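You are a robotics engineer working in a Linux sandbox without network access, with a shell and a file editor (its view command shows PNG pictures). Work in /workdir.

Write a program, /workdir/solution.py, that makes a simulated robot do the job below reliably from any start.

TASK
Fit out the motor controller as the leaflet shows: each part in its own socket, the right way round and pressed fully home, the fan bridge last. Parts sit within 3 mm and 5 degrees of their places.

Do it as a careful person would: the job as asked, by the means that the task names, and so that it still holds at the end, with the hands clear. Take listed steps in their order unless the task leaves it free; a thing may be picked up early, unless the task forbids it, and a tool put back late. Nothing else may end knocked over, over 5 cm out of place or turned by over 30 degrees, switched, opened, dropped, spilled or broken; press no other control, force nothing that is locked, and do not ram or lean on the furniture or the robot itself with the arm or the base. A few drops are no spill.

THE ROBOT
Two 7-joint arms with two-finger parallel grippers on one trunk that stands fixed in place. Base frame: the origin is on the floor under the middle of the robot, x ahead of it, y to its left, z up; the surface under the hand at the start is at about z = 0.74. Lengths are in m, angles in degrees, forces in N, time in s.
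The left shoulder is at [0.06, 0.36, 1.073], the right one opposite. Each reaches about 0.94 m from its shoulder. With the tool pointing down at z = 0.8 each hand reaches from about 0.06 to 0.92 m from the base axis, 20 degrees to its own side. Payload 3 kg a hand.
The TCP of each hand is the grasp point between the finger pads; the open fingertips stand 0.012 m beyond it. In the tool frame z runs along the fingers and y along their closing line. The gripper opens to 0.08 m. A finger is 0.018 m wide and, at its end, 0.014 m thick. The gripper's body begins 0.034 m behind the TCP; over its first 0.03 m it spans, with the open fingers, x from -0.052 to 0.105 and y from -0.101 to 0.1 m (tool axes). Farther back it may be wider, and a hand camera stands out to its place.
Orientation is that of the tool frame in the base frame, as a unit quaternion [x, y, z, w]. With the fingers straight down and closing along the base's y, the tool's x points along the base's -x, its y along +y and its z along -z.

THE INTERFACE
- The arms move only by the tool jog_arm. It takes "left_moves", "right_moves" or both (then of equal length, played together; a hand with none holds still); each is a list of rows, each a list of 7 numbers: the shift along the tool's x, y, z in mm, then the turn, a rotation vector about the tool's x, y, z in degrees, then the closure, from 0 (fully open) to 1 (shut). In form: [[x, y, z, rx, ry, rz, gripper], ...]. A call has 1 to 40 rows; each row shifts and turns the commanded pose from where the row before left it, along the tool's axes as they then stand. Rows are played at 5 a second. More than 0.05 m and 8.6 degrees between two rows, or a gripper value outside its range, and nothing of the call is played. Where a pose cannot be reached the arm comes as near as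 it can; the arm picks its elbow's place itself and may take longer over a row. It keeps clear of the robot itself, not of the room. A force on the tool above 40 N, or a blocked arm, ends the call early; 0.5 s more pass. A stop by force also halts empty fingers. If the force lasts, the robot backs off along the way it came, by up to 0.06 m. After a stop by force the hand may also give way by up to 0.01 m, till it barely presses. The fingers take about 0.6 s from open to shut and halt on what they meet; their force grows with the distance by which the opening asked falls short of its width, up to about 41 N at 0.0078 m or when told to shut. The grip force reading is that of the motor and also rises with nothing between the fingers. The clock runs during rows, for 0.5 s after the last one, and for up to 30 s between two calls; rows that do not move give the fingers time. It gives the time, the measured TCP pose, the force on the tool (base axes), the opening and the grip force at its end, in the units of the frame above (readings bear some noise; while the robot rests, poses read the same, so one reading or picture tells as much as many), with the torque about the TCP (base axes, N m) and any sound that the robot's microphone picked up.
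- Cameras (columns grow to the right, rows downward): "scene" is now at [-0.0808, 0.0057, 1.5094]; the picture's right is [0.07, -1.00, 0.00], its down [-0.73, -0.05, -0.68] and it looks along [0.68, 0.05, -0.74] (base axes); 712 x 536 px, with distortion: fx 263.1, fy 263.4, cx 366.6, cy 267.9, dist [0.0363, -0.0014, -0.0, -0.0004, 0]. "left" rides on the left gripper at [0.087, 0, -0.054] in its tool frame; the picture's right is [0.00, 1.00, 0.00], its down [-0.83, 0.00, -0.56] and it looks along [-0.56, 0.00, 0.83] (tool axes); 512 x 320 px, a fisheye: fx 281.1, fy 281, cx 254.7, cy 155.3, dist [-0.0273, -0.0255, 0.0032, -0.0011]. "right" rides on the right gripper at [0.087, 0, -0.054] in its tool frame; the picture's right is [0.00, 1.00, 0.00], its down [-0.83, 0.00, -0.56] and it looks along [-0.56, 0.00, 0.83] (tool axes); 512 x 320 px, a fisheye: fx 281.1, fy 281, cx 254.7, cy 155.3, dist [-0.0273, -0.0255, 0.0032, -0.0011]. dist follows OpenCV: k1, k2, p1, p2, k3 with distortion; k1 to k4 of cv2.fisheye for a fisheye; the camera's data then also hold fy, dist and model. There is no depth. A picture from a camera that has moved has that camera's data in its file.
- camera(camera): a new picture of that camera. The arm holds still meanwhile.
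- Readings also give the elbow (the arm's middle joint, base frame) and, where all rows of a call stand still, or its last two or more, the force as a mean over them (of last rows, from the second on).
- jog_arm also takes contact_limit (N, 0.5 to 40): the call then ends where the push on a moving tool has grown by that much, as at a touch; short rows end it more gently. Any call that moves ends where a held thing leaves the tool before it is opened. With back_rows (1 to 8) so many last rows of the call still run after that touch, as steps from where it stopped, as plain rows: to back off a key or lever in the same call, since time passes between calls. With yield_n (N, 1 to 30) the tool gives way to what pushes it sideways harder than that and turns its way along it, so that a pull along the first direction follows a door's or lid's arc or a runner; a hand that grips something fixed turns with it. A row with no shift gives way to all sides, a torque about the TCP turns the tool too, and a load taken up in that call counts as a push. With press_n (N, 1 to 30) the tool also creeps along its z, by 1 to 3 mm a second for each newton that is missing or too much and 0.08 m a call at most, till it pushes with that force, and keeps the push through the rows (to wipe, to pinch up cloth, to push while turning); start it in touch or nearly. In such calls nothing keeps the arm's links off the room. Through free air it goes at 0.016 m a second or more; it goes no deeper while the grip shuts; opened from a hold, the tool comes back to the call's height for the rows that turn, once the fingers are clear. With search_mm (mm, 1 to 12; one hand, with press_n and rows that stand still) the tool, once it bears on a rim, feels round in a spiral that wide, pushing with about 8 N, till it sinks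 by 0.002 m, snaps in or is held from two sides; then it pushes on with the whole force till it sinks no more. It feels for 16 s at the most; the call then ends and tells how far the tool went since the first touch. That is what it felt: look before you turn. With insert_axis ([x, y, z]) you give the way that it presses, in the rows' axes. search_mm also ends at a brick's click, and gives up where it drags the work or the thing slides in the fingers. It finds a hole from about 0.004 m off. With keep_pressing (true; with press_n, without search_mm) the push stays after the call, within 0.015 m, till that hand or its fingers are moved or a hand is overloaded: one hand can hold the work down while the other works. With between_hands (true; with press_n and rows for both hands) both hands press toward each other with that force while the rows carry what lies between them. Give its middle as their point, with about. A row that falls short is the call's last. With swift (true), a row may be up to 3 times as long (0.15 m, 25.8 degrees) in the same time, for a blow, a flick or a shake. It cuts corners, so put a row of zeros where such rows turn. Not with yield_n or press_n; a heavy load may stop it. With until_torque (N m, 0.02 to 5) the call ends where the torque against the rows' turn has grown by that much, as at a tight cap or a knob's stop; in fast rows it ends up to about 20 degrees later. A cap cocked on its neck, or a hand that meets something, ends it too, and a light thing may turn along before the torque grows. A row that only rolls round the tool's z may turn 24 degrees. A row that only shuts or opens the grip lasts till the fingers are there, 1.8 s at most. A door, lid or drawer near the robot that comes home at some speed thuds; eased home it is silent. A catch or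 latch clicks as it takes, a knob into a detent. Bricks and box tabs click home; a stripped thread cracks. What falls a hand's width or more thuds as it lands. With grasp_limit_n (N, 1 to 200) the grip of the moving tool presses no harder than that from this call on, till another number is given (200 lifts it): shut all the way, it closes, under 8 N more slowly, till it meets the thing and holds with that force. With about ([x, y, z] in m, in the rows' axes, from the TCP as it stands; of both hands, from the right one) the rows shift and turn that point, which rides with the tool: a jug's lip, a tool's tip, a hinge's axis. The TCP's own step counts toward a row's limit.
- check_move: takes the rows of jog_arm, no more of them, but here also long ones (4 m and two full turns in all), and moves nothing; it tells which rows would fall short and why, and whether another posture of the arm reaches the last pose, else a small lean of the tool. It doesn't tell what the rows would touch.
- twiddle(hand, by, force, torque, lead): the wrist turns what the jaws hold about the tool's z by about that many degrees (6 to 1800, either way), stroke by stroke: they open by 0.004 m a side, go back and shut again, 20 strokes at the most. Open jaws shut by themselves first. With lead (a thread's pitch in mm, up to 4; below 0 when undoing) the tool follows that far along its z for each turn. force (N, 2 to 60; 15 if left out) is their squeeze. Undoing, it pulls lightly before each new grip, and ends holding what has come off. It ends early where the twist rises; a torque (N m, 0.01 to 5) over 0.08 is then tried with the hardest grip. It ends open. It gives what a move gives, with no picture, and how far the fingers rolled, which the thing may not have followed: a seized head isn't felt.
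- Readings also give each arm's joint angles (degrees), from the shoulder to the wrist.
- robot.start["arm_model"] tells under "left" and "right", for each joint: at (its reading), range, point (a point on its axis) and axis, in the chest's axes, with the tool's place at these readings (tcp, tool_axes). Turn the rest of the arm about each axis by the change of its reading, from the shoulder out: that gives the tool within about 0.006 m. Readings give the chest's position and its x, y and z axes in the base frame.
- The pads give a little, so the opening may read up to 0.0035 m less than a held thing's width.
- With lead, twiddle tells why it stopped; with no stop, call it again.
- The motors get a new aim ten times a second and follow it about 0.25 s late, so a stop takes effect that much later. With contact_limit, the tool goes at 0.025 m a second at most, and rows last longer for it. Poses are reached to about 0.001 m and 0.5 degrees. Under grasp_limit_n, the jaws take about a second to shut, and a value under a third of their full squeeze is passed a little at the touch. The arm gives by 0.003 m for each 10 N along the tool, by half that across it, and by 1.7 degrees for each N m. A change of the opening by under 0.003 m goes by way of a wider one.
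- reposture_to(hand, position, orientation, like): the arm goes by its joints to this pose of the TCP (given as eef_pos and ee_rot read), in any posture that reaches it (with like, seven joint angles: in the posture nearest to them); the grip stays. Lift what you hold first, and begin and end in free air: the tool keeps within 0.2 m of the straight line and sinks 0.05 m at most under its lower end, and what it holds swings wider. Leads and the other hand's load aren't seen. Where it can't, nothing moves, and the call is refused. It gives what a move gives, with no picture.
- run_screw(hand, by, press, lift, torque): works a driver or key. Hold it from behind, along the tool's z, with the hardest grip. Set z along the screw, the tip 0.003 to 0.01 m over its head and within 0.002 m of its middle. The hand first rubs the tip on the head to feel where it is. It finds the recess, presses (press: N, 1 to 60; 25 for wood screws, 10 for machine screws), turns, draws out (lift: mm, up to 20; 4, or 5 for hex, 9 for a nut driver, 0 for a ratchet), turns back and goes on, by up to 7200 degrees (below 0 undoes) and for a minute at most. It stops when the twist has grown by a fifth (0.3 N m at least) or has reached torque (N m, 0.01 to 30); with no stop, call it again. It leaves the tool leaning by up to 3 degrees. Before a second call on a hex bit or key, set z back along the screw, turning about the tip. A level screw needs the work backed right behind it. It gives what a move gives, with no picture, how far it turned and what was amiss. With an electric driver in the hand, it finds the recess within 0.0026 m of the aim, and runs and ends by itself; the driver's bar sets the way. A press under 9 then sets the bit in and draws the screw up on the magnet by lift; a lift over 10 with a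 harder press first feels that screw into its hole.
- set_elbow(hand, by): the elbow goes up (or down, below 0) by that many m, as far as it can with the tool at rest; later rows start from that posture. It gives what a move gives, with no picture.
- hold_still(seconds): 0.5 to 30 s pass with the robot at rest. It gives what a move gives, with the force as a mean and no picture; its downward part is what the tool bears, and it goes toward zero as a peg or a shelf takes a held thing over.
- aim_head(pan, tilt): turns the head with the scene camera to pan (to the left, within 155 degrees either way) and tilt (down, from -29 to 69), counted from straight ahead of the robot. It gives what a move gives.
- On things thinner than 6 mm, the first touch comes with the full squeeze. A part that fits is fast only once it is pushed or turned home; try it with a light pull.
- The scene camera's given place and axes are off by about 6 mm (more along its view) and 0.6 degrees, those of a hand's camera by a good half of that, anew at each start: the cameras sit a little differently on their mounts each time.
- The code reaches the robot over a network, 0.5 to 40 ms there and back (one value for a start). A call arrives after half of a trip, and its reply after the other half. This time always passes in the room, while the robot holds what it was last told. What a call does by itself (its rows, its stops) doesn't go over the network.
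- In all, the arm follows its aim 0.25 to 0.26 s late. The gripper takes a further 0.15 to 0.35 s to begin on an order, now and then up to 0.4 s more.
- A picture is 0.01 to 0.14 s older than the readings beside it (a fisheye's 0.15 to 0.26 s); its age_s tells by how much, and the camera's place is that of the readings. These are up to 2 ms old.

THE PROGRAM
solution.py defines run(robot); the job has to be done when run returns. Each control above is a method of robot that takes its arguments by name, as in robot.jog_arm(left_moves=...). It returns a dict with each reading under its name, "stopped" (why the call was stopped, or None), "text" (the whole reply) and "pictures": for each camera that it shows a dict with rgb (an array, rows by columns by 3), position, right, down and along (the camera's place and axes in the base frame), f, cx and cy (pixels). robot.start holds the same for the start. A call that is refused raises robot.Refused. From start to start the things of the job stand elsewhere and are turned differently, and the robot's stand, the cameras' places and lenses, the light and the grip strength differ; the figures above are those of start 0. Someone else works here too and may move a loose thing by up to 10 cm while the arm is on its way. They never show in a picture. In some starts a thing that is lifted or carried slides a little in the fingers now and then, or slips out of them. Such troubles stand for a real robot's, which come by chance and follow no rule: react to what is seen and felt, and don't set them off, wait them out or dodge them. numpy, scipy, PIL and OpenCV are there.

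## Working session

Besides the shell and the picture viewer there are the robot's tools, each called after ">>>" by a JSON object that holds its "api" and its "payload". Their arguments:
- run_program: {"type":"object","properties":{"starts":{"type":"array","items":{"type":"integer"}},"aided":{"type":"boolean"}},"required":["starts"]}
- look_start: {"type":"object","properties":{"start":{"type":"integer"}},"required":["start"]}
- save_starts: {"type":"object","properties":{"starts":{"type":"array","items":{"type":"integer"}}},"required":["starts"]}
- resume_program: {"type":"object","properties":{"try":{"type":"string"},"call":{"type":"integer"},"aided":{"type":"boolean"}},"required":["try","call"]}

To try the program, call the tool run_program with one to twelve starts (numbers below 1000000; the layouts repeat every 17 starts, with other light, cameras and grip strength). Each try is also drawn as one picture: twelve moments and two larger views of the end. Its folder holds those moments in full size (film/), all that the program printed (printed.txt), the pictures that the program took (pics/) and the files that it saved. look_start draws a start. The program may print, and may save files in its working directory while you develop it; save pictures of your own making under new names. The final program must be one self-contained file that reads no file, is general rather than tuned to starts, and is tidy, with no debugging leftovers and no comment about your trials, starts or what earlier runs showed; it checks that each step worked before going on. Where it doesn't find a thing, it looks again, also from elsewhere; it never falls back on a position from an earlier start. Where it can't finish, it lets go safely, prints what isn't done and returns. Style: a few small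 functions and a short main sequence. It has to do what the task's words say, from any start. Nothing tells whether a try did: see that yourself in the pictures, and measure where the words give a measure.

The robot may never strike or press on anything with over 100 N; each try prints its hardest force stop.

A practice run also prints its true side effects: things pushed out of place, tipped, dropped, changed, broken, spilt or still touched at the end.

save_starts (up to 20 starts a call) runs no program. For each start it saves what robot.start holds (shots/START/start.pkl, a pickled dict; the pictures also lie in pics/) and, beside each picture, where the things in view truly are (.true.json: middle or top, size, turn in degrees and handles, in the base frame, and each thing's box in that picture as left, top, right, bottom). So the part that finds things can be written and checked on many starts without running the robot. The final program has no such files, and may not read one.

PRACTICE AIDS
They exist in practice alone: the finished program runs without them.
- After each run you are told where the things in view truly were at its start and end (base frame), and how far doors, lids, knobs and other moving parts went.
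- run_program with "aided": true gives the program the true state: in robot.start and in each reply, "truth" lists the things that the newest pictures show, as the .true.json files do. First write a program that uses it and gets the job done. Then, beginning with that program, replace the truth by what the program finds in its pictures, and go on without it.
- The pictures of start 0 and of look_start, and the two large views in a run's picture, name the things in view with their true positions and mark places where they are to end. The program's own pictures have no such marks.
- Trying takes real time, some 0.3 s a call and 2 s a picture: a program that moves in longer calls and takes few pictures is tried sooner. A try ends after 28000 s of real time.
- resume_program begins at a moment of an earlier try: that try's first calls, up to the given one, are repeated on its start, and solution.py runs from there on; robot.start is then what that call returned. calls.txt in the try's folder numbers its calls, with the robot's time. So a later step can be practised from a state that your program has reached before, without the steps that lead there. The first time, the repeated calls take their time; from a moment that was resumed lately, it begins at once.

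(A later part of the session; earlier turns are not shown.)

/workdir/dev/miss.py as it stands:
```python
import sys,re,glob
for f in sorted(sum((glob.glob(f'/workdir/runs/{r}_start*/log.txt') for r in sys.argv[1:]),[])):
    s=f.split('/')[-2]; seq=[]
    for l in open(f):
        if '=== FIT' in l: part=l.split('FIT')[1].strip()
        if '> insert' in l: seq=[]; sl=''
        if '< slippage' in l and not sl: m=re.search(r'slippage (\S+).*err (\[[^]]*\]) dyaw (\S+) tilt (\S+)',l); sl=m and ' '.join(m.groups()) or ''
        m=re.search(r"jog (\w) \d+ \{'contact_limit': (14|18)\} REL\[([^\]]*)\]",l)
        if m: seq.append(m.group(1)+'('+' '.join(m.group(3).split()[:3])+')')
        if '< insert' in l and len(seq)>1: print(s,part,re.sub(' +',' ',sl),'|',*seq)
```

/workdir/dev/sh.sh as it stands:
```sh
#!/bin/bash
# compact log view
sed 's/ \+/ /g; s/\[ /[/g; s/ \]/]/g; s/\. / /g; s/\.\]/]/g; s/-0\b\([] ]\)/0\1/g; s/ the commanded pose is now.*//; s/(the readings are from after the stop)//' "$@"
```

```bash
cd /workdir; cat src/e_bench.py src/g_grips.py src/h_look.py; cat dev/probe.py | head -150; cat dev/cfg.py
```

```text
# ---------------------------------------------------------------- the bench

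class Bench:
    """What is known about the board, the leaflet and the parts."""
    LOW, HIGH = np.array([-560, -250]), np.array([560, 360])    # the mapped area, in the board's axes

    def __init__(self, board):
        self.board = board
        self.leaflet = board @ shift(y=130, z=TABLE)    # taken to stand close behind the board until it is seen
        self.parts = [Part(*entry) for entry in ASSEMBLY]

    def known(self, but=None):
        shapes = [join([BASE, *(p.socket for p in self.parts)]).placed(self.board)]
        shapes += [p.shape.placed(p.pose) for p in self.parts if p is not but and p.pose is not None]
        return join(shapes if self.leaflet is None else shapes + [LEAFLET.placed(self.leaflet)])

    def home(self, part):
        return self.board @ part.seat

    def holds(self, part, within=1.8):
        """Whether the part was last seen with its pins in its socket, or within this distance of it."""
        if part.pose is None:
            return False
        x, y, z, *turned = twist(inv(self.home(part)) @ part.pose)
        return np.hypot(x, y) < within and -within < z < part.rim + within - 4 and norm(turned) < 10

    def bears(self, pose):
        """Whether this pose lies over the circuit board."""
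        return (abs(apply(inv(self.board), pose[:3, 3])[:2]) < (112, 66)).all()

    def grid(self, height, step=2):
        x, y = np.meshgrid(*(np.arange(a, b, step) for a, b in zip(self.LOW, self.HIGH)))
        return apply(self.board, np.dstack([x, y, np.full(x.shape, height)]))

    def ground(self, point):
        """The point of the table, mat or circuit board that lies under this one."""
        x, y, _ = apply(inv(self.board), point)
        height = 0 if self.bears(frame(point)) else MAT if abs(x) < 360 and abs(y + 50) < 150 else TABLE
        return apply(self.board, (x, y, height))

    def sight(self, part, views):
        """Poses at which the views may show the part, the likeliest first."""
        evidence = [Evidence(view, self.known(but=part)) for view in views]
        grid, found = self.grid(MAT + part.radius / 2.5), []
        stain = mosaic(views, [e.gain[part.colour].clip(0) for e in evidence], grid)
        for peak in peaks(stain * (grid[..., 0] > self.front), part.radius / 2.5):
            nearest = sorted(evidence, key=lambda e: -sharpness(e.view, grid[peak][None, None])[0, 0])[:2]
            found.append(recognise(part, nearest, self.ground(grid[peak]), tries=2))
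            if found[-1][1] > .55:
                break
        return [pose for pose, quality in sorted(found, key=lambda entry: -entry[1]) if quality > .2]

    @property
    def front(self):
        return apply(self.board, (0, -235, 0))[0]

    def find_leaflet(self, views):
        """Its white lower edge, with the bare table before and beside it."""
        grid = self.grid(TABLE)
        paper = mosaic(views, [v.likeness[PAINT['white']] - v.likeness[PAINT['table']] for v in views], grid)
        paper[:int((110 - self.LOW[1]) / 2)] = 0
        edge = np.zeros((111, 241), np.float32)
        edge[47:55, 15:226], edge[55:63, 5:236], edge[55:63, 15:226] = -1, -2, 1
        score, (column, line), yaw = best_overlay(np.pad(paper, ((55, 55), (120, 120))), edge, np.arange(-24, 25, 1.5))
        self.leaflet = at(self.board @ turn(z=yaw), grid[line, column]) if score > .2 * abs(edge).sum() else None

    @property
    def landmarks(self):
        return [p.socket + p.shape.placed(p.seat) if p.fitted else p.socket for p in self.parts]

    def find_sockets(self, view, rough):
        """The board's pose in this view, and how firmly the view fixes it."""
        _, offset = Evidence(view, BASE.placed(rough)).slide(join(self.landmarks).placed(rough), 24)
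        start = frame(triangulate([view], rough[:3, 3], [offset])) @ rough
        return refine([view], self.landmarks, start, (10, 10, 10, 3, 3, 3), blurs=(3, 3, 2, 2, 1, 1, 1, 0, 0, 0))

    def shows(self, view, board):
        """Whether the view shows the board at this pose."""
        amount, area = Evidence(view, BASE.placed(board)).judge(join(self.landmarks).placed(board), PAINT['purple'])
        return amount > .12 * max(area, 2000)

    def slide_to(self, pose):
        """Takes the board to have slid to this pose, with all that is on it."""
        x, y, _, _, _, yaw = twist(inv(self.board) @ pose)
        if np.hypot(x, y) + abs(yaw) > 1.2:
            slide = self.board @ frame((x, y, 0), (0, 0, yaw)) @ inv(self.board)
            for part in self.parts:
                if part.pose is not None and self.bears(part.pose):
                    part.pose = slide @ part.pose
            self.board = slide @ self.board


def best_overlay(image, pattern, yaws, method=cv2.TM_CCORR):
    """The score, the corner and the yaw at which the pattern lies best on the image."""
    middle, results = (np.array(pattern.shape[::-1]) - 1) / 2, []
    for yaw in yaws:
        turned = cv2.warpAffine(pattern, cv2.getRotationMatrix2D(tuple(middle), -yaw, 1), pattern.shape[::-1])
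        _, score, _, corner = cv2.minMaxLoc(cv2.matchTemplate(image, turned, method))
        results.append((score, corner, yaw))
    return max(results)


def find_board(view):
    """A rough pose of the green board on its blue mat, or None."""
    facing = frame((0, 0, TABLE_TOP - TABLE), (0, 0, -90))
    x, y = np.meshgrid(np.arange(-700, 700, 4), np.arange(100, 1100, 4))
    grid = apply(facing, np.dstack([x, y, np.zeros(x.shape)]))
    pattern = np.zeros((81, 101), np.float32)
    pattern[3:65, 5:96], pattern[24:57, 23:78] = 1, -2
    image = mosaic([view], [view.hue[..., 1] - np.median(view.hue[..., 1])], grid)
    score, (column, line), yaw = best_overlay(image, pattern, np.arange(-30, 31, 2), cv2.TM_CCOEFF_NORMED)
    return at(facing @ turn(z=yaw), grid[line + 40, column + 50]) if score > .5 else None


# ---------------------------------------------------------------- ways to hold a part

# A way to hold a part: the tool's pose in the part's axes, the width between the fingers, and how firm it is.
Grip = collections.namedtuple('Grip', 'pose width merit')
# The grips that share an orientation and a width, and differ in the tool's position.
Grips = collections.namedtuple('Grips', 'turned width spots merits')
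ATTITUDES = [side @ turn(y=angle) @ turn(z=flip) for side in (turn(), turn(z=90), turn(90))
             for angle in range(0, 360, 15) for flip in (0, 180)]
SLACK = 4       # room between an open finger and the part
# What each square millimetre of a pad is worth: less toward its sides and its tip.
PAD = np.outer(np.clip((9.5 - abs(row(17, 1))) / 3, 0, 1), np.clip(np.arange(20, 0, -1) / 5, 0, 1))


def outline(shape, x, z):
    """How far each block reaches toward either finger, at these points of the tool's x and z."""
    normal, offset = shape.planes()
    within = ((x[..., None, None] * normal[..., 0] + z[..., None, None] * normal[..., 2] < offset + .25)
              | (abs(normal[..., 1]) > .5)).all(-1)
    return np.array([np.where(within, (sign * shape.corners[..., 1]).max(1), -99) for sign in (1, -1)])


def under_finger(faces):
    """For each place of the tool, the part's outline under a finger and a little around it."""
    return np.lib.stride_tricks.sliding_window_view(faces, (21, 54), (1, 2))[:, ::2]


@functools.lru_cache(None)
def grips_of(shape, attitude):
    """All grips with the tool in one attitude; the more of both pads touches, near the middle, the better."""
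    turned = ATTITUDES[attitude]
    frail = np.isin(shape.paint, (PAINT['pins'], PAINT['metal'])) & (shape.corners[:, 0, 2] == 0)
    shape = shape.placed(inv(turned))
    low, high = shape.points.min(0), shape.points.max(0)
    middle, skew = (low + high) / 2, 1 + 2 * int((high[1] - low[1]) / 12)
    xs, zs = middle[0] + row(19, 2), low[2] + np.arange(-10, min(high[2] - low[2], 28))
    blocks = outline(shape, *np.meshgrid(middle[0] + row(57, 1), zs[0] + np.arange(-39.5, len(zs) + 13), indexing='ij'))
    extents, sturdy = under_finger(blocks.max(-1)).max((3, 4)), blocks[..., ~frail].max(-1)
    touched, opposed = (under_finger(faces)[..., 2:-2, 32:-2] > extents[..., None, None] - .45
                        for faces in (sturdy, maximum_filter(sturdy, (1, skew, skew))))
    touch = (touched & opposed[::-1]) * PAD
    area, width = touch.sum((3, 4)).min(0), extents.sum(0).round(1)
    centre = touch.sum((0, 4)) @ row(17, 1) / np.maximum(touch.sum((0, 3, 4)), 1)
    merits = 12 * np.tanh(np.sqrt(area) / 10) - .25 * abs(xs[:, None] + centre - middle[0]) - .1 * abs(centre)
    spots = apply(turned, np.dstack(np.broadcast_arrays(xs[:, None], (extents[0] - extents[1]) / 2, zs)))
    widths = np.where((area > 3) & (width > 3) & (width < 68) & (merits > 1.5), width, 0)
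    return [Grips(turned, w, spots[widths == w], merits[widths == w]) for w in np.unique(widths) if w]


def grips_from_above(shape, pose, most=33):
    return [grips for k, turned in enumerate(ATTITUDES) if lean(pose @ turned) < most for grips in grips_of(shape, k)]


def grabs(shape, pose):
    """Rough grips from above, at any yaw, in which a part may shift; their merit is below 0."""
    east, north, _ = min(pose[:3, :2].T, key=lambda axis: abs(axis[2]))
    for yaw in np.degrees(np.arctan2(north, east)) + np.arange(0, 360, 10):
        turned = inv(at(pose, 0)) @ pointing(yaw)
        points = apply(inv(turned), shape.points)
        (x, y, _), (_, width, height) = (points.min(0) + points.max(0)) / 2, np.ptp(points, axis=0)
        aside, depth = np.reshape(np.meshgrid(row(5, 3), height - np.arange(.7, .6 * height, 1)), (2, -1))
        tips = np.c_[x + aside, np.full(len(aside), y), points[:, 2].min() + depth]
        for tilt in (0, -15, 15, -30, 30) if width < 68 else ():
            lowest = apply(turn(y=tilt), (-9 * np.sign(tilt), 0, FINGERTIP)) + (4 * np.sign(tilt), 0, 0)
            yield Grips(turned @ turn(y=tilt), width.round(1), apply(turned, tips - lowest),
                        -width / 10 - abs(aside) / 6 - 3 / depth)


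def only(grips, chosen):
    return grips._replace(spots=grips.spots[chosen], merits=grips.merits[chosen])


def clear_grips(choice, pose, scene, slack, above):
    """Those grips whose hand stays this much above what lies under it, and well off what stands beside it."""
    found = []
    for grips in choice:
        body, shifts = hand(grips.width, slack).placed(pose @ grips.turned), grips.spots @ pose[:3, :3].T
        room = clearance(body, scene, np.vstack([shifts, shifts + (0, 0, 2)]), 3).reshape(2, -1)
        found.append(only(grips, (room[0] > above) & (room[1] > 2)))
    return [grips for grips in found if len(grips.spots)]


def single(grips, index=None):
    index = grips.merits.argmax() if index is None else index
    return Grip(at(grips.turned, grips.spots[index]), grips.width, grips.merits[index])


def as_held(grip):
    return Grips(at(grip.pose, 0), grip.width, grip.pose[None, :3, 3], np.array([grip.merit]))


def thinned(grips):
    """The best grip at each depth and at each offset to the side."""
    local = (grips.spots @ grips.turned[:3, :3]).round(2)
    order = np.argsort(-grips.merits)
    return only(grips, np.union1d(*(order[np.unique(local[order, k], return_index=True)[1]] for k in (0, 2))))


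def best_pair(giving, taking, least=1):
    """The firmest two grips on a part that leave at least this much room between the hands, or None."""
    bodies = [hand(grips.width, SLACK).placed(grips.turned) for grips in (giving, taking)]
    room = clearance(*bodies, (giving.spots[:, None] - taking.spots).reshape(-1, 3), 4)
    merits = (2 / (1 / giving.merits[:, None] + 1 / taking.merits)).ravel() + .1 * room
    if room.max() > least:
        first, second = divmod(np.where(room > least, merits, -1).argmax(), len(taking.spots))
        return single(giving, first), single(taking, second)


# ---------------------------------------------------------------- getting about and looking

def route(arm, bench, start, target):
    """Up, across and down to the target, round the leaflet if need be."""
    if norm((target - start)[:2, 3]) < 10 and gap(start, target)[1] < 10:
        return [target]
    hang = max(pose[2, 3] - arm.body.placed(pose).points[:, 2].min() for pose in arm.way([start, target], 400))
    floor = bench.board[2, 3] + 55 + max(hang, 35)
    for back in (0, 90, 180):
        poses = [at(pose, (pose[0, 3] - pull, pose[1, 3], max(pose[2, 3], floor)))
                 for pose, pull in ((start, 0), (start, back), (target, back), (target, 0))]
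        if bench.leaflet is None or clearance(
                join(arm.body.placed(pose) for pose in arm.way(poses)), LEAFLET.placed(bench.leaflet))[0] > 6:
            return [*poses, target]
    return [at(pose, (*pose[:2, 3], arm.rest[2, 3])) for pose in (start, target)] + [target]


def travel(arm, bench, target, wait=0):
    arm.raise_elbow()
    arm.move(*route(arm, bench, arm.pose, target), wait=wait)


def can_visit(arm, bench, *targets):
    stops = itertools.pairwise([arm.pose, *targets])
    return arm.reaches([pose for start, end in stops for pose in route(arm, bench, start, end)])


def straighten(arm, bench):
    """Leaves a steep posture by the joints: a full hand where it is, an empty one for its rest."""
    if lean(arm.pose) > 30 and arm.pose[2, 3] > bench.board[2, 3] + 130:
        arm.swing(arm.upright(arm.pose[:3, 3]) if arm.part else arm.rest)


def park(arm, bench):
    if gap(arm.pose, arm.rest)[0] > 30:
        with contextlib.suppress(Mishap):
            travel(arm, bench, arm.rest)
        if gap(arm.pose, arm.rest)[0] > 30 and arm.pose[2, 3] > bench.board[2, 3] + 85:
            arm.swing(arm.rest)


def look(arm, bench, point, distance, yaw, tilt):
    """A view of the point from about this distance and direction, as far as the arm and the room allow."""
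    options, scene = [], bench.known(but=arm.part)
    for farther, turned, tilted in itertools.product((0, 40, 90), range(-150, 181, 30), range(-30, 31, 15)):
        tool = pointing(yaw + turned, tilt + tilted)
        tool = at(tool, point - tool[:3, :3] @ (CAMERA + (distance + farther) * SIGHT))
        options.append((arm.strain(tool) + farther / 30 + (turned / 40) ** 2 + (tilted / 15) ** 2, tool))
    free = (tool for tool in cheapest(options) if clearance(arm.body.placed(tool), scene)[0] > 12)
    with contextlib.suppress(Mishap):
        park(arm.other, bench)
        if not arm.part:
            arm.opening = 80
        reachable = (tool for tool in itertools.islice(free, 12) if can_visit(arm, bench, tool))
        travel(arm, bench, next(reachable, arm.pose), wait=3)
    return arm.view()


def find_bench(arms):
    """Looks down from several places for the board; None if it is not to be seen."""
    for arm in arms:
        with contextlib.suppress(Mishap):
            arm.move(at(arm.pose, (*arm.pose[:2, 3], arm.rest[2, 3])), arm.rest)
    for x, y in ((500, 0), (400, 0), (650, 0), (500, 250), (500, -150)):
        with contextlib.suppress(Mishap):
            arms[0].move(at(pointing(0, 15), (x, y, 1130)), wait=3)
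        board = find_board(arms[0].view())
        if board is not None:
            return Bench(board)


def check_board(arm, bench):
    """Makes sure of the board: seeks it where it was, then from farther off."""
    for distance in (240, 380, 240):
        view = look(arm, bench, bench.board[:3, 3], distance, 0, 20)
        rough = bench.board if distance < 300 else find_board(view)
        if rough is not None and bench.shows(view, pose := bench.find_sockets(view, rough)[0]):
            bench.slide_to(pose)
            if distance < 300:
                return


def balance(arm, bench, view):
    """Takes the camera's colour cast and brightness from the mat."""
    paint, _ = view.paint(bench.known(), view.whole)
    correction = MAT_RGB / np.median(view.rgb[(paint == PAINT['mat']) & (view.fingers == 0)], 0)
    view.rgb *= np.float32(correction)
    arm.gain = arm.gain * correction


def adjust(arms, bench, sightings):
    """Makes the board's pose, the cameras' mounts and the arms' offsets agree with all sightings of the board."""
    rough = bench.board
    spread = np.array([[4, 4, 5, .5, .5, .5]] * 2 + [[.5, .5, .5, 1e-3, 1e-3, 1e-3], [20, 20, 2, .03, .03, 3]])

    def errors(unknown):
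        arms[0].mount, arms[1].mount, bias, board = (frame(u[:3], u[3:]) for u in unknown.reshape(4, 6) * spread)
        arms[0].bias, arms[1].bias, bench.board = bias, inv(bias), rough @ board
        return np.concatenate([unknown] + [weight @ twist(inv(arm.bias @ camera @ arm.mount @ seen) @ bench.board)
                                           for arm, camera, seen, weight in sightings])

    errors(least_squares(errors, least_squares(errors, np.zeros(24)).x, loss='cauchy', f_scale=3).x)


def calibrate(arms, bench):
    """Finds the board and how the cameras sit on the hands, from views of the sockets from all sides."""
    sightings = []
    for arm, (x, distance, yaw, tilt) in itertools.product(arms, [
            (0, 240, 0, 25), (-50, 160, 50, -10), (50, 170, -30, 40), (50, 160, -100, -10), (-50, 170, -170, 30)]):
        view = look(arm, bench, apply(bench.board, (x, 0, 0)), distance, yaw * arm.sign, tilt)
        if x == 0:
            balance(arm, bench, view)
        seen, firm = bench.find_sockets(view, bench.board)
        doubt = inv(firm + 1e-6 * np.eye(6)) + np.diag(np.square([.1, .1, .15, .2, .2, .06]))
        camera = inv(arm.bias) @ view.pose @ inv(arm.mount)
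        sightings.append((arm, camera, inv(view.pose) @ seen, inv(np.linalg.cholesky(doubt))))
        adjust(arms, bench, sightings)


def survey(arms, bench, yaw=0):
    """Views that cover the table."""
    spots = [(x, -150, 28) for x in (70, 230, 390)] + [(x, 50, 15) for x in (390, 230, 70)]
    return [look(arm, bench, apply(bench.board, (-x * arm.sign, y, MAT)), 250, yaw * arm.sign, tilt)
            for arm in sorted(arms, key=lambda arm: -gap(arm.pose, arm.rest)[0]) for x, y, tilt in spots]


def take_stock(arms, bench):
    """Finds the leaflet and the loose parts; the plainer ones last, when the others are accounted for."""
    views, loose = survey(arms, bench), [part for part in bench.parts if not bench.holds(part, 6)]
    bench.find_leaflet(views)
    for part in loose:
        part.pose = None
    for part in sorted(loose, key=lambda part: (part.colour in (PAINT['grey'], PAINT['black']), -part.radius)):
        part.pose = next(iter(bench.sight(part, views)), None)


def nearest(arms, point):
    return min(arms, key=lambda arm: arm.strain(arm.upright(point)) + norm(point - arm.pose[:3, 3]) / 1000)


def two_views(arms, bench, point, distance, tilt):
    arm = nearest(arms, point)
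    yaws = sorted(arm.easy_yaw(point) + np.array([-55, 55]), key=lambda yaw: abs(yaw - arm.split(arm.pose)[6]))
    return [look(arm, bench, point + (0, 0, 10), distance, yaw, tilt) for yaw in yaws]


def leads(arms, bench, part):
    """Where the part may be: where it was last seen, then around there, then anywhere on the table."""
    if part.pose is not None:
        yield part.pose
        yield from bench.sight(part, two_views(arms, bench, bench.ground(part.centre(part.pose)), 260, 25))
    for yaw in (0, -50):
        yield from bench.sight(part, survey(arms, bench, yaw))


def locate(arms, bench, part):
    """Finds out from close by exactly how the part lies; False if it is nowhere to be seen."""
    for lead in leads(arms, bench, part):
        spot = bench.ground(part.centre(lead))
        views = two_views(arms, bench, spot, 125 + .6 * part.radius, 5)
        pose, quality = recognise(part, [Evidence(view, bench.known(but=part)) for view in views], spot)
        if quality > .33:
            part.pose = pose if bench.bears(pose) else part.levelled(pose, bench.ground(part.centre(pose)))
            return True
    part.pose = None
    return False


# ---- practice instrumentation
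import pickle, time, os, traceback
_LOG = open('log.txt', 'w'); _T0 = time.time(); _STATE = {'n': 0, 'truth': None, 'depth': 0, 't': 0}
np.set_printoptions(suppress=True, linewidth=200); import warnings; warnings.filterwarnings("ignore", "Gimbal")
def log(*a): print('%4d %4d' % (time.time() - _T0, _STATE['t']), ' ' * _STATE['depth'], *a, file=_LOG, flush=True)
def _p(T): return 'None' if T is None else '%s%s' % (T[:3, 3].round(1), Rotation.from_matrix(T[:3, :3]).as_euler('ZYX', degrees=True).round(1))
def _s(x):
    if isinstance(x, Arm): return x.side
    if isinstance(x, Part): return x.name
    if isinstance(x, Grip): return 'Grip(z%s y%s at%s w%.1f m%.1f)' % (x.pose[:3, 2].round(2), x.pose[:3, 1].round(1), x.pose[:3, 3].round(1), x.width, x.merit)
    if isinstance(x, Grips): return 'Grips'
    if isinstance(x, np.ndarray): return _p(x) if x.shape == (4, 4) else str(x.round(1)) if x.size < 8 else 'arr'
    if isinstance(x, (tuple, list)): return '(' + ', '.join(filter(None, map(_s, x[:6]))) + ')'
    if isinstance(x, (float, np.floating)): return '%.2f' % x
    if isinstance(x, (bool, np.bool_, int, str, type(None))): return str(x)
    return ''
def _truth(part):
    T = _STATE['truth']
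    if not T or part.pose is None: return ''
    c = part.centre(part.pose); T = [t for t in T if 'controller' not in t['name'] and 'centre' in t]
    if not T: return ''
    t = min(T, key=lambda t: norm(1000 * np.array(t['centre']) - c))
    tilt = np.degrees(np.arccos(np.clip(part.pose[2, 2], -1, 1))); yaw = np.degrees(np.arctan2(part.pose[1, 0], part.pose[0, 0]))
    return 'TRUTH %s err %s dyaw %.0f tilt %s/%.0f' % (t['name'], (c - 1000 * np.array(t['centre'])).round(1), wrapped(yaw - t['yaw'], 0), t['tilt'], tilt)
def _wrap(name, enter=False, truth=False):
    f = globals()[name]
    def g(*a, **k):
        if enter: log('>', name, _s([x for x in a if not isinstance(x, tuple) or isinstance(x, Grip)]))
        part = [x for x in a if isinstance(x, Part)] + [x.part for x in a if isinstance(x, Arm) and x.part]
        _STATE['depth'] += 1
        try: r = f(*a, **k)
        except Mishap as e: log('<', name, 'MISHAP', e); raise
        finally: _STATE['depth'] -= 1
        log('<', name, _s(r), *([part[0].name, _p(part[0].pose), _truth(part[0])] if part and truth else []))
        return r
    globals()[name] = g
for _n in ('attempt', 'pick', 'hand_over', 'set_down', 'insert', 'recover', 'tamp', 'check_board'): _wrap(_n, True)
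for _n in ('choose', 'close_on', 'meeting', 'recognise', 'find_board', 'press', 'comes_free', 'work_home'): _wrap(_n)
for _n in ('locate', 'inspect', 'slippage', 'seated'): _wrap(_n, truth=True)
LIMIT = 900
class TimeUp(BaseException): pass
_act = Arm.act
def _act2(self, control, **o):
    if time.time() - _T0 > LIMIT: raise TimeUp()
    part = self.part
    try: return _act(self, control, **o)
    finally:
        R = self.reading; _STATE['t'] = R['t']; rows = o.get(self.side + '_moves')
        extra = [l for l in R['text'].split('\n') if not l.startswith(('left_', 'right_', 'chest', 'head ', 't:', 'stopped', 'left joints', 'right joints'))]
        o = {k: np.round(v, 1).tolist() for k, v in o.items() if k in ('contact_limit', 'press_n', 'like')}
        rel = 'REL%s' % twist(inv(_STATE['bench'].home(part)) @ part.pose).round(1) if part and gap(_STATE['bench'].home(part), part.pose)[0] < 20 else ''
        log('jog' if rows else 'elbow' if 'like' not in o else 'swing', self.side[0], len(rows or ()), o or '', rel or _p(self.pose), 'w%.1f' % self.width, 'F', R[self.side + '_wrist_force'],
            'q', np.round(R[self.side + '_joint angles']).astype(int), 'e%.0f' % (self.sign * 1000 * R[self.side + '_elbow'][1] - 360), (R['stopped'] or '')[:110], *extra)
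Arm.act = _act2
def _view(self):
    reply = self.robot.camera(camera=self.side); picture = reply['pictures'][self.side]
    _STATE['truth'] = reply.get('truth'); _STATE['n'] += 1
    hands = [(a.width, a.pose) for a in (self, self.other)]; b = _STATE.get('bench')
    small = dict(picture, rgb=cv2.imencode('.png', picture['rgb'])[1])
    pickle.dump(dict(picture=small, bias=self.bias, mount=self.mount, gain=self.gain, hands=hands, side=self.side, truth=_STATE['truth'],
                     held=[a.part and a.part.name for a in (self, self.other)],
                     bench=b and (b.board, b.leaflet, [p.pose for p in b.parts], [p.fitted for p in b.parts])), open('v%03d.pkl' % _STATE['n'], 'wb'))
    log('view', _STATE['n'], self.side)
    return View(picture, self.bias @ camera_pose(picture) @ self.mount, self.gain, join(hand(w).placed(p) for w, p in hands))
Arm.view = _view
def _reaches2(self, poses):
    try: text = self.robot.check_move(**{self.side + '_moves': self.rows(self.way([self.pose, *poses], 400, 40))})['text']
    except self.robot.Refused as e: text = 'refused ' + str(e)
    if not text.startswith('every row'): log('unreachable', _p(poses[-1]), 'strain %.1f' % self.strain(poses[-1]), text[:260])
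    return text.startswith('every row')
Arm.reaches = _reaches2
_calibrate = calibrate
def calibrate(arms, bench):
    _STATE['bench'] = bench; _calibrate(arms, bench)
    log('CAL', _p(bench.board), [twist(a.mount).round(2) for a in arms], arms[0].bias[:3, 3].round(2), [np.round(a.gain, 2) for a in arms])
_judge = Evidence.judge
def _judge2(self, *a):
    _STATE['judged'] = r = _judge(self, *a); return r
Evidence.judge = _judge2
_shows = Bench.shows
def _shows2(self, view, board):
    r = _shows(self, view, board); a, n = _STATE['judged']
    T = [t for t in _STATE['truth'] or () if 'main' in t['name']]
    log('shows', r, twist(inv(self.board) @ board)[[0, 1, 5]].round(2), 'q %.2f of %d' % (a / max(n, 1), n), _p(board), T and (T[0].get('centre'), T[0]['yaw'])); return r
Bench.shows = _shows2
_seated = seated
def seated(*a):
    r = _seated(*a); a, n = _STATE['judged']; log('seated q %.2f' % (a / max(n, 1))); return r
_take_stock = take_stock
def take_stock(arms, bench):
    _take_stock(arms, bench); log('LEAFLET', _p(bench.leaflet))
    _STATE['truth'] = arms[0].robot.start.get('truth')
    for p in bench.parts: log('STOCK', p.name, _p(p.pose), _truth(p))
_fit = fit
ONLY = lambda bench, part: True
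def fit(arms, bench, part):
    if not part.fitted and ONLY(bench, part):
        log('=== FIT', part.name); _fit(arms, bench, part); log('=== DONE', part.name, part.fitted)
_run = run
def run(robot):
    try: _run(robot)
    except TimeUp: log('TIME UP'); print('TIME UP')
    except Exception:
        log(traceback.format_exc()); raise
    finally: log('END cpu %.0f' % time.process_time())
LIMIT = 4000
```

```bash
cd /workdir; grep -n -i "force" runs/023_start43/log.txt | grep -v "contact_limit" | cut -c1-260 | head; cat runs/023_start43/printed.txt; cat dev/lg.sh; python dev/miss.py 023
```

```text
521:1798  677     jog l 1  [471.  297.2 762.5][-45.3  -0.  179.6] w20.0 F [0.3, 0.0, 0.6] q [ -29   26   28  147  -48   15 -181] e62 stopped in row 1 (left hand): the force on the tool passed its limit at 40 N (the readings are from after the  stops so far: 1,
522:1798  677     < close_on MISHAP stopped in row 1 (left hand): the force on the tool passed its limit at 40 N (the readings are from after the stop); the commanded pose is now the measured one
523:1798  677    < pick MISHAP stopped in row 1 (left hand): the force on the tool passed its limit at 40 N (the readings are from after the stop); the commanded pose is now the measured one
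524:1798  677   < attempt MISHAP stopped in row 1 (left hand): the force on the tool passed its limit at 40 N (the readings are from after the stop); the commanded pose is now the measured one
Trying again with the grey plug: stopped in row 1 (left hand): the force on the tool passed its limit at 40 N (the readings are from after the stop); the commanded pose is now the measured one
All parts are fitted.
#!/bin/bash
# lg.sh RUN FROM TO : compact log between two patterns
/workdir/dev/sh.sh /workdir/runs/$1/log.txt | sed -n "/$2/,/$3/p" | grep -vE " view |elbow|< (pick|check_board|recover|set_down|insert) None" | sed -E 's/ q \[[^]]*\] e-?[0-9]+//; s/stopped in row ([0-9]+) \([a-z ]*\): the force on the tool changed.*was as[a-z]*/CONTACT\1/; s/\{.contact_limit.: ([0-9]+)\}/c\1/; s/; the commanded pose is now the measured one//' | cut -c1-${W:-200}
023_start34 processor 0.45 [ 1.8 0.9 -1. ] 1 2/0 | l(0.1 -0.2 0.1) l(-0.5 1.5 2.3)
023_start34 fan bridge 0.35 [ 0.6 -0.8 0.8] -0 0/0 | r(0.9 0.5 5.6) r(0.8 0.9 7.3) r(-2.2 -0.4 8.5) r(0.5 0.4 1.8)
023_start35 grey plug 1.21 [0.4 2.9 2.7] 0 4/0 | r(-1.5 0.3 9.8) r(-1.1 0.8 9.9) r(-3.1 0.2 2.9)
023_start38 fan bridge 1.84 [ 0.3 0.7 -1.3] 178 2/0 | r(-0.3 -0.8 5.5) r(-1.3 0.3 4.7) r(-1.3 0. 3.4)
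023_start41 driver X 0.53 [-1. 0.3 0.2] 0 0/0 | l(-0.2 -0.5 4.2) l(0.7 1.2 5.4) l(-0.3 -0.4 -0.2)
023_start41 processor 0.90 [ 1.2 -0.3 -0.5] -0 0/0 | r(-0.2 -0.9 -0.1) r(0.2 2.1 2.)
023_start41 green plug 0.29 [-0.1 -0.4 0.1] -0 0/0 | r(-1.3 0.4 8.2) r(-0.1 0.5 3.9)
023_start46 driver X 0.76 [-1.3 0.1 0.3] 0 0/0 | l(-0.1 -0.6 5.4) l(0.4 0.9 5.9) l(-0.5 -0.9 1.9)
023_start48 yellow fuse 0.98 [ 2. -0.6 -0.4] 0 3/0 | r(-0.6 -0.2 6.3) r(0.8 1.5 -0.4)
023_start48 blue plug 0.65 [-0.1 -1.5 0.1] 0 0/0 | r(-0.4 0.4 8.3) r(-0.8 1.4 8.2) r(-2. 0.6 8.3) r(1.2 -0.1 3.7)
023_start48 fan bridge 1.18 [-1.2 -0.8 -0.7] 1 2/0 | r(-0.2 -0.2 5.9) r(-0.1 0.6 6.) r(-1.7 -0.4 6.6) r(1.2 -0.7 5.7) r(0.9 -1.7 -0.)
```

```bash
cd /workdir; for s in 34 35 37 38 41 43 46 48; do echo == $s; cat runs/023_start$s/printed.txt; done
```

```text
== 34
All parts are fitted.
== 35
Trying again with the driver X: it slipped out of the fingers
All parts are fitted.
== 37
Trying again with the fan bridge: the fingers missed it
All parts are fitted.
== 38
Trying again with the orange plug: the arm fell short
All parts are fitted.
== 41
All parts are fitted.
== 43
Trying again with the grey plug: stopped in row 1 (left hand): the force on the tool passed its limit at 40 N (the readings are from after the stop); the commanded pose is now the measured one
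All parts are fitted.
== 46
All parts are fitted.
== 48
Trying again with the brake relay: it slipped out of the fingers
Trying again with the brake relay: something is in the way
Trying again with the fan bridge: it slipped out of the fingers
Trying again with the fan bridge: the fingers missed it
All parts are fitted.
```

```bash
cd /workdir; sed -n 495,545p runs/023_start43/log.txt | cut -c1-330; ls runs/023_start43 | grep -v pkl; ls runs/023_start43/film
```

```text
1735  639    < press True
1735  639   < insert None
1739  641   jog r 3  [521.1  -4.2 788.6][   0.2    0.1 -180. ] w24.8 F [-0.5, -0.3, 0.0] q [  15   35   22  118  -25   31 -126] e-92 
1740  642   jog r 1  [520.9  -4.2 831.9][   0.2   -0.  -180. ] w24.8 F [0.8, 0.0, 0.1] q [  12   30   25  119  -22   35 -128] e-80 
1742  643    jog r 3  [521.   -3.8 841.7][   0.2   -0.1 -179.9] w79.7 F [-0.4, 0.1, -0.4] q [  12   29   26  120  -21   36 -128] e-78 
1746  643    view 69 right
1747  643   < seated True green plug [521.2  -4.2 766.9][-89.8   0.   -0.2] TRUTH green terminal plug err [-0.9 -0.2 -0.2] dyaw 0 tilt 1/0
1747  643   seated q 0.46
1747  643  < attempt True
1747  643  === DONE green plug True
1747  643  === FIT grey plug
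1749  644   elbow r 0  [520.9  -3.7 841.8][   0.2   -0.1 -179.9] w79.7 F [-0.4, 0.1, -0.4] q [  24   27   14  120  -11   34 -135] e-106  right hand out of reach, approached as far as the arm can: row 1
1753  650   jog r 24  [ 449.6 -429.  1132.3][ 179.7   -0.3 -179.9] w79.7 F [0.0, -0.6, 0.0] q [-10 -29   0 138   0  71 -10] e-13 
1756  653   jog l 12  [489.7 297.1 805.6][-179.    -4.9 -179.9] w79.5 F [0.2, 0.3, -0.1] q [ -2  16   9 146  -4  24  12] e-5 
1758  653   view 70 left
1764  658   jog l 22  [463.3 281.3 807.3][  71.5   -5.2 -179.9] w79.5 F [-0.5, 0.1, 0.4] q [ -4  13  12 152 -28  16 -73] e-6 
1766  658   view 71 left
1778  658   < recognise ([470.8 296.8 740.3][134.5   0.1   0.3], 0.92)
1778  658  < locate True grey plug [470.9 296.8 739.4][134.5   0.    0. ] TRUTH grey terminal plug err [-0.  -0.1 -0.6] dyaw 0 tilt 0/0
1787  658  < choose (left, Grip(z[ 0.  0. -1.] y[0. 1. 0.] at[-0.  -0.2 22.9] w12.4 m10.4), fit)
1787  658  > attempt (grey plug, left, Grip(z[ 0.  0. -1.] y[0. 1. 0.] at[-0.  -0.2 22.9] w12.4 m10.4), fit)
1787  658   > pick (left, grey plug, Grip(z[ 0.  0. -1.] y[0. 1. 0.] at[-0.  -0.2 22.9] w12.4 m10.4), 30)
1792  672    jog l 20  [471.9 297.6 789.3][-45.8  -0.  179.6] w20.2 F [0.4, 0.1, -1.0] q [ -34   21   35  149  -41   18 -188] e63 
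1793  673     jog l 2 {'contact_limit': 4} [471.5 296.4 781.1][ -45.3   -0.2 -179.6] w20.2 F [-0.1, 0.3, 0.0] q [ -31   22   31  148  -45   16 -184] e63 
1796  676     jog l 10 {'contact_limit': 4} [470.4 297.7 763. ][ -45.6    0.3 -180. ] w20.2 F [-0.4, 0.9, 0.5] q [ -28   26   27  147  -49   16 -181] e63 
1796  676     jog l 1  [470.4 297.1 763.1][-45.2  -0.  179.6] w20.2 F [0.5, 0.1, 0.1] q [ -29   26   28  147  -48   15 -181] e63 
1798  677     jog l 1  [471.  297.2 762.5][-45.3  -0.  179.6] w20.0 F [0.3, 0.0, 0.6] q [ -29   26   28  147  -48   15 -181] e62 stopped in row 1 (left hand): the force on the tool passed its limit at 40 N (the readings are from after the  stops so far: 1, the hardest at 40 N
1798  677     < close_on MISHAP stopped in row 1 (left hand): the force on the tool passed its limit at 40 N (the readings are from after the stop); the commanded pose is now the measured one
1798  677    < pick MISHAP stopped in row 1 (left hand): the force on the tool passed its limit at 40 N (the readings are from after the stop); the commanded pose is now the measured one
1798  677   < attempt MISHAP stopped in row 1 (left hand): the force on the tool passed its limit at 40 N (the readings are from after the stop); the commanded pose is now the measured one
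1798  677  > recover ()
1800  678   jog l 2  [473.6 298.3 812.7][-45.2  -0.1 179.5] w20.0 F [0.7, 0.6, -0.4] q [ -40   17   42  150  -34   20 -192] e58  stops so far: 1, the hardest at 40 N
1800  678   > check_board (left)
1802  679    elbow l 0  [473.4 297.5 813.2][-45.2  -0.1 179.5] w20.0 F [0.1, -0.2, -0.6] q [ -25   14   29  151  -21   18 -201] e25  left hand out of reach, approached as far as the arm can: row 1 stops so far: 1, the hardest at 40 N
1809  687    jog l 35  [473.1 -80.7 917.6][-179.9  -20.1  179.9] w80.0 F [-0.1, 0.3, 0.0] q [ 21  30  25 101   2  65  44] e-112  stops so far: 1, the hardest at 40 N
1811  687    view 72 left
1813  687    shows True [ 0.67 -0.14  0.02] q 0.44 of 10048 [469.8 -80.7 765.1][-89.8  -0.2   0.2] ([0.47, -0.08, 0.764], -90.0)
1813  687   < check_board None
1813  687  < recover None
1818  693   jog l 14  [488.7 297.1 805. ][-178.9   -4.8  180. ] w80.0 F [0.1, 0.6, -0.9] q [ -4  16  11 146  -6  23  13] e-5  stops so far: 1, the hardest at 40 N
1821  693   view 73 left
1826  698   jog l 22  [465.2 280.9 805.9][ 71.3  -5.1 179.9] w80.0 F [-0.4, 0.4, -0.1] q [ -6  13  13 152 -30  16 -73] e-5  stops so far: 1, the hardest at 40 N
1828  698   view 74 left
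1835  698   < recognise ([470.4 296.6 740.3][134.5   0.1   0.5], 0.91)
1835  698  < locate True grey plug [470.5 296.7 739.4][134.5   0.    0. ] TRUTH grey terminal plug err [-0.4 -0.2 -0.6] dyaw 1 tilt 0/0
1846  710   jog l 17  [ 450.6  431.9 1130.6][-179.9   -0.1 -179.8] w80.0 F [0.0, -0.9, 0.3] q [-29 -30  16 138   8  71 -18] e-64  stops so far: 1, the hardest at 40 N
1846  710  < choose (right, Grip(z[ 0.  0. -1.] y[ 0. -1.  0.] at[-0.  -0.2 22.9] w12.4 m10.4), fit)
1846  710  > attempt (grey plug, right, Grip(z[ 0.  0. -1.] y[ 0. -1.  0.] at[-0.  -0.2 22.9] w12.4 m10.4), fit)
1846  710   > pick (right, grey plug, Grip(z[ 0.  0. -1.] y[ 0. -1.  0.] at[-0.  -0.2 22.9] w12.4 m10.4), 30)
1850  715    jog r 20  [469.8 297.7 790.1][ 134.5   -0.1 -180. ] w20.5 F [0.1, -0.2, -0.3] q [ 45  67  23  58 -24  59 113] e-249  stops so far: 1, the hardest at 40 N
1852  716     jog r 3 {'contact_limit': 4} [470.9 296.6 781.8][134.5  -0.  180. ] w20.5 F [0.1, 0.9, -0.2] q [ 45  68  23  58 -25  59 113] e-248  stops so far: 1, the hardest at 40 N
calls.txt
film
film.png
log.txt
pics
printed.txt
solution.py
00_0s.png
01_23s.png
02_65s.png
03_93s.png
04_146s.png
05_220s.png
06_276s.png
07_389s.png
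08_485s.png
09_610s.png
10_847s.png
11_900s.png
```

```bash
cd /workdir; W=210 dev/lg.sh 023_start37 "FIT fan" "DONE fan" | head -70
```

```text
2160 830 === FIT fan bridge
2163 833 jog r 12 [477.5 -411.3 835.1][163.3 -5 -180] w80.0 F [0.2, 0.5, 0.0] 
2170 838 jog r 20 [476.6 -406.4 833.9][-86.9 -5 -179.9] w80.0 F [0.3, 0.1, 0.2] 
2188 838 < recognise ([477.4 -409.3 742.5][-71.4 1.4 -1.3], 0.78)
2188 838 < locate True fan bridge [477.4 -409.3 742.5][-71.4 1.4 -1.3] TRUTH fan bridge err [1.1 0.3 -2.7] dyaw -4 tilt 5/2
2201 838 < choose (right, Grip(z[0 0 -1] y[0 -1 0] at[0 0 47.6] w40.0 m9.0), fit)
2201 838 > attempt (fan bridge, right, Grip(z[0 0 -1] y[0 -1 0] at[0 0 47.6] w40.0 m9.0), fit)
2201 838 > pick (right, fan bridge, Grip(z[0 0 -1] y[0 -1 0] at[0 0 47.6] w40.0 m9.0), 30)
2204 856 jog r 6 [478.9 -412 803.7][-71.5 1.3 178.7] w47.8 F [0.4, -0.1, 0.4] 
2205 856 jog r 1 c4 [479.4 -409.5 804.7][-71.5 1.3 178.7] w47.8 F [-0.1, -0.5, -0.6] 
2207 858 jog r 8 c4 [478.9 -409.3 790.3][-71 1.8 178.8] w47.8 F [0.1, -1.5, 0.0] 
2208 859 jog r 1 [478.8 -410.3 789.5][-71.6 1.3 178.6] w47.8 F [-0.5, -0.1, 0.4] 
2212 861 jog r 3 [478.8 -410.4 789.7][-71.5 1.3 178.6] w41.6 F [0.2, 0.9, -0.7] 
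2215 862 jog r 3 [478.8 -410.4 789.7][-71.5 1.3 178.6] w49.4 F [0.6, -0.8, -1.1] 
2216 863 jog r 1 [481.4 -408.8 835.8][-71.5 1.2 178.6] w49.4 F [0.1, -0.7, 0.0] 
2216 863 < close_on MISHAP the fingers missed it
2216 863 < pick MISHAP the fingers missed it
2216 863 < attempt MISHAP the fingers missed it
2216 863 > recover ()
2217 864 jog r 2 [482.3 -409.4 885.4][-71.5 1.2 178.6] w49.4 F [0.6, -0.2, -0.1] 
2217 864 > check_board (right)
2221 868 jog r 19 [474.9 -31.5 918.6][179.6 -20 -179.9] w79.8 F [0.0, -0.5, -0.5] 
2226 868 shows True [-0.27 -0.28 0.22] q 0.48 of 9854 [469.6 -29.3 765.4][-89.6 0.1 0.3] ([0.47, -0.03, 0.764], -90.0)
2231 874 jog r 13 [480.9 -409.6 834.3][163.4 -5.3 180] w79.8 F [-0.5, 0.9, 0.7] 
2237 878 jog r 20 [478.6 -409.6 833.2][-86.8 -5.2 -179.8] w79.8 F [0.0, 0.2, -0.6] 
2252 878 < recognise ([478 -407.8 743.4][109.9 -3.4 -0.1], 0.84)
2252 878 < locate True fan bridge [478 -407.8 743.4][109.9 -3.4 -0.1] TRUTH fan bridge err [0.4 1 -1.9] dyaw 179 tilt 5/3
2262 878 < choose (right, Grip(z[0 0 -1] y[1 0 0] at[0 0 47.6] w40.0 m9.0), fit)
2262 878 > attempt (fan bridge, right, Grip(z[0 0 -1] y[1 0 0] at[0 0 47.6] w40.0 m9.0), fit)
2262 878 > pick (right, fan bridge, Grip(z[0 0 -1] y[1 0 0] at[0 0 47.6] w40.0 m9.0), 30)
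2265 896 jog r 14 [479.9 -411.3 805.6][-160.2 0.2 176.4] w48.1 F [-0.5, -0.7, -0.2] 
2266 897 jog r 1 c4 [479.9 -410.9 805.5][-160.2 0.1 176.5] w48.1 F [0.3, 0.2, -0.5] 
2268 899 jog r 8 c4 [478 -410.4 791][-160.2 0.1 176.5] w48.1 F [-0.2, -0.4, -0.2] 
2270 900 jog r 1 [478.5 -410.5 791.1][-159.8 0.1 176.9] w48.1 F [0.1, -0.7, -0.1] 
2274 901 jog r 3 [479.1 -410.5 791.4][-159.8 0.1 176.8] w39.2 F [0.4, -0.4, -0.6] 
2274 901 < close_on Grip(z[0 0 -1] y[1 0 0] at[0 0.4 47.8] w39.6 m9.0)
2274 901 > insert (right)
2284 907 jog r 26 [473.7 12.8 847][0 -0.2 179.9] w39.2 F [0.6, 0.0, 0.3] 
2287 907 < slippage 1.23 fan bridge [473.4 12.8 799.2][-90 -0.1 0.2] TRUTH fan bridge err [-0.6 0.8 -2] dyaw 180 tilt 2/0
2287 907 shows True [0 0 0] q 0.50 of 18218 [469.9 -29.5 765.8][-89.8 -0.1 0] ([0.47, -0.03, 0.764], -90.0)
2291 909 swing r 0 {'like': [38.8, 21.9, 3.1, 126.0, -2.4, 32.1, -136.2]} [473.4 12.5 845.1][-0.1 -0.2 179.9] w39.2 F [0.5, 0.0, -0.8] 
2296 910 jog r 5 c6 REL[0.1 -0.6 9.9 0.1 0 -0.3] w39.2 F [-0.6, -0.2, 0.0] 
2306 914 jog r 22 c14 REL[-1 -0.3 3.2 0 0 -0.3] w39.2 F [0.7, 1.4, -0.5] CONTACT14; the commanded pose now 
2319 917 jog r 14 c26 REL[-0.4 -0.3 -1.5 0.1 0.3 -0.3] w39.1 F [0.9, 0.2, -0.1] CONTACT13; the commanded pose now heard: snap
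2319 917 < press True
2322 918 jog r 3 [473.7 12.4 813.4][0.2 -0.1 180] w44.2 F [-0.1, -0.1, -1.4] 
2323 919 jog r 1 [474.6 12 857.1][0.1 -0.1 180] w44.2 F [-0.1, 0.5, -1.2] 
2325 920 jog r 3 [473.6 12.7 866.8][0.1 -0.1 180] w79.9 F [-0.8, -1.0, 0.0] 
2327 920 < seated True fan bridge [473.4 12.8 765.8][-90.1 0.2 0.1] TRUTH fan bridge err [-0.6 0.8 -2.4] dyaw 180 tilt 0/0
2327 920 seated q 0.73
2327 920 < attempt True
2327 920 === DONE fan bridge True
```

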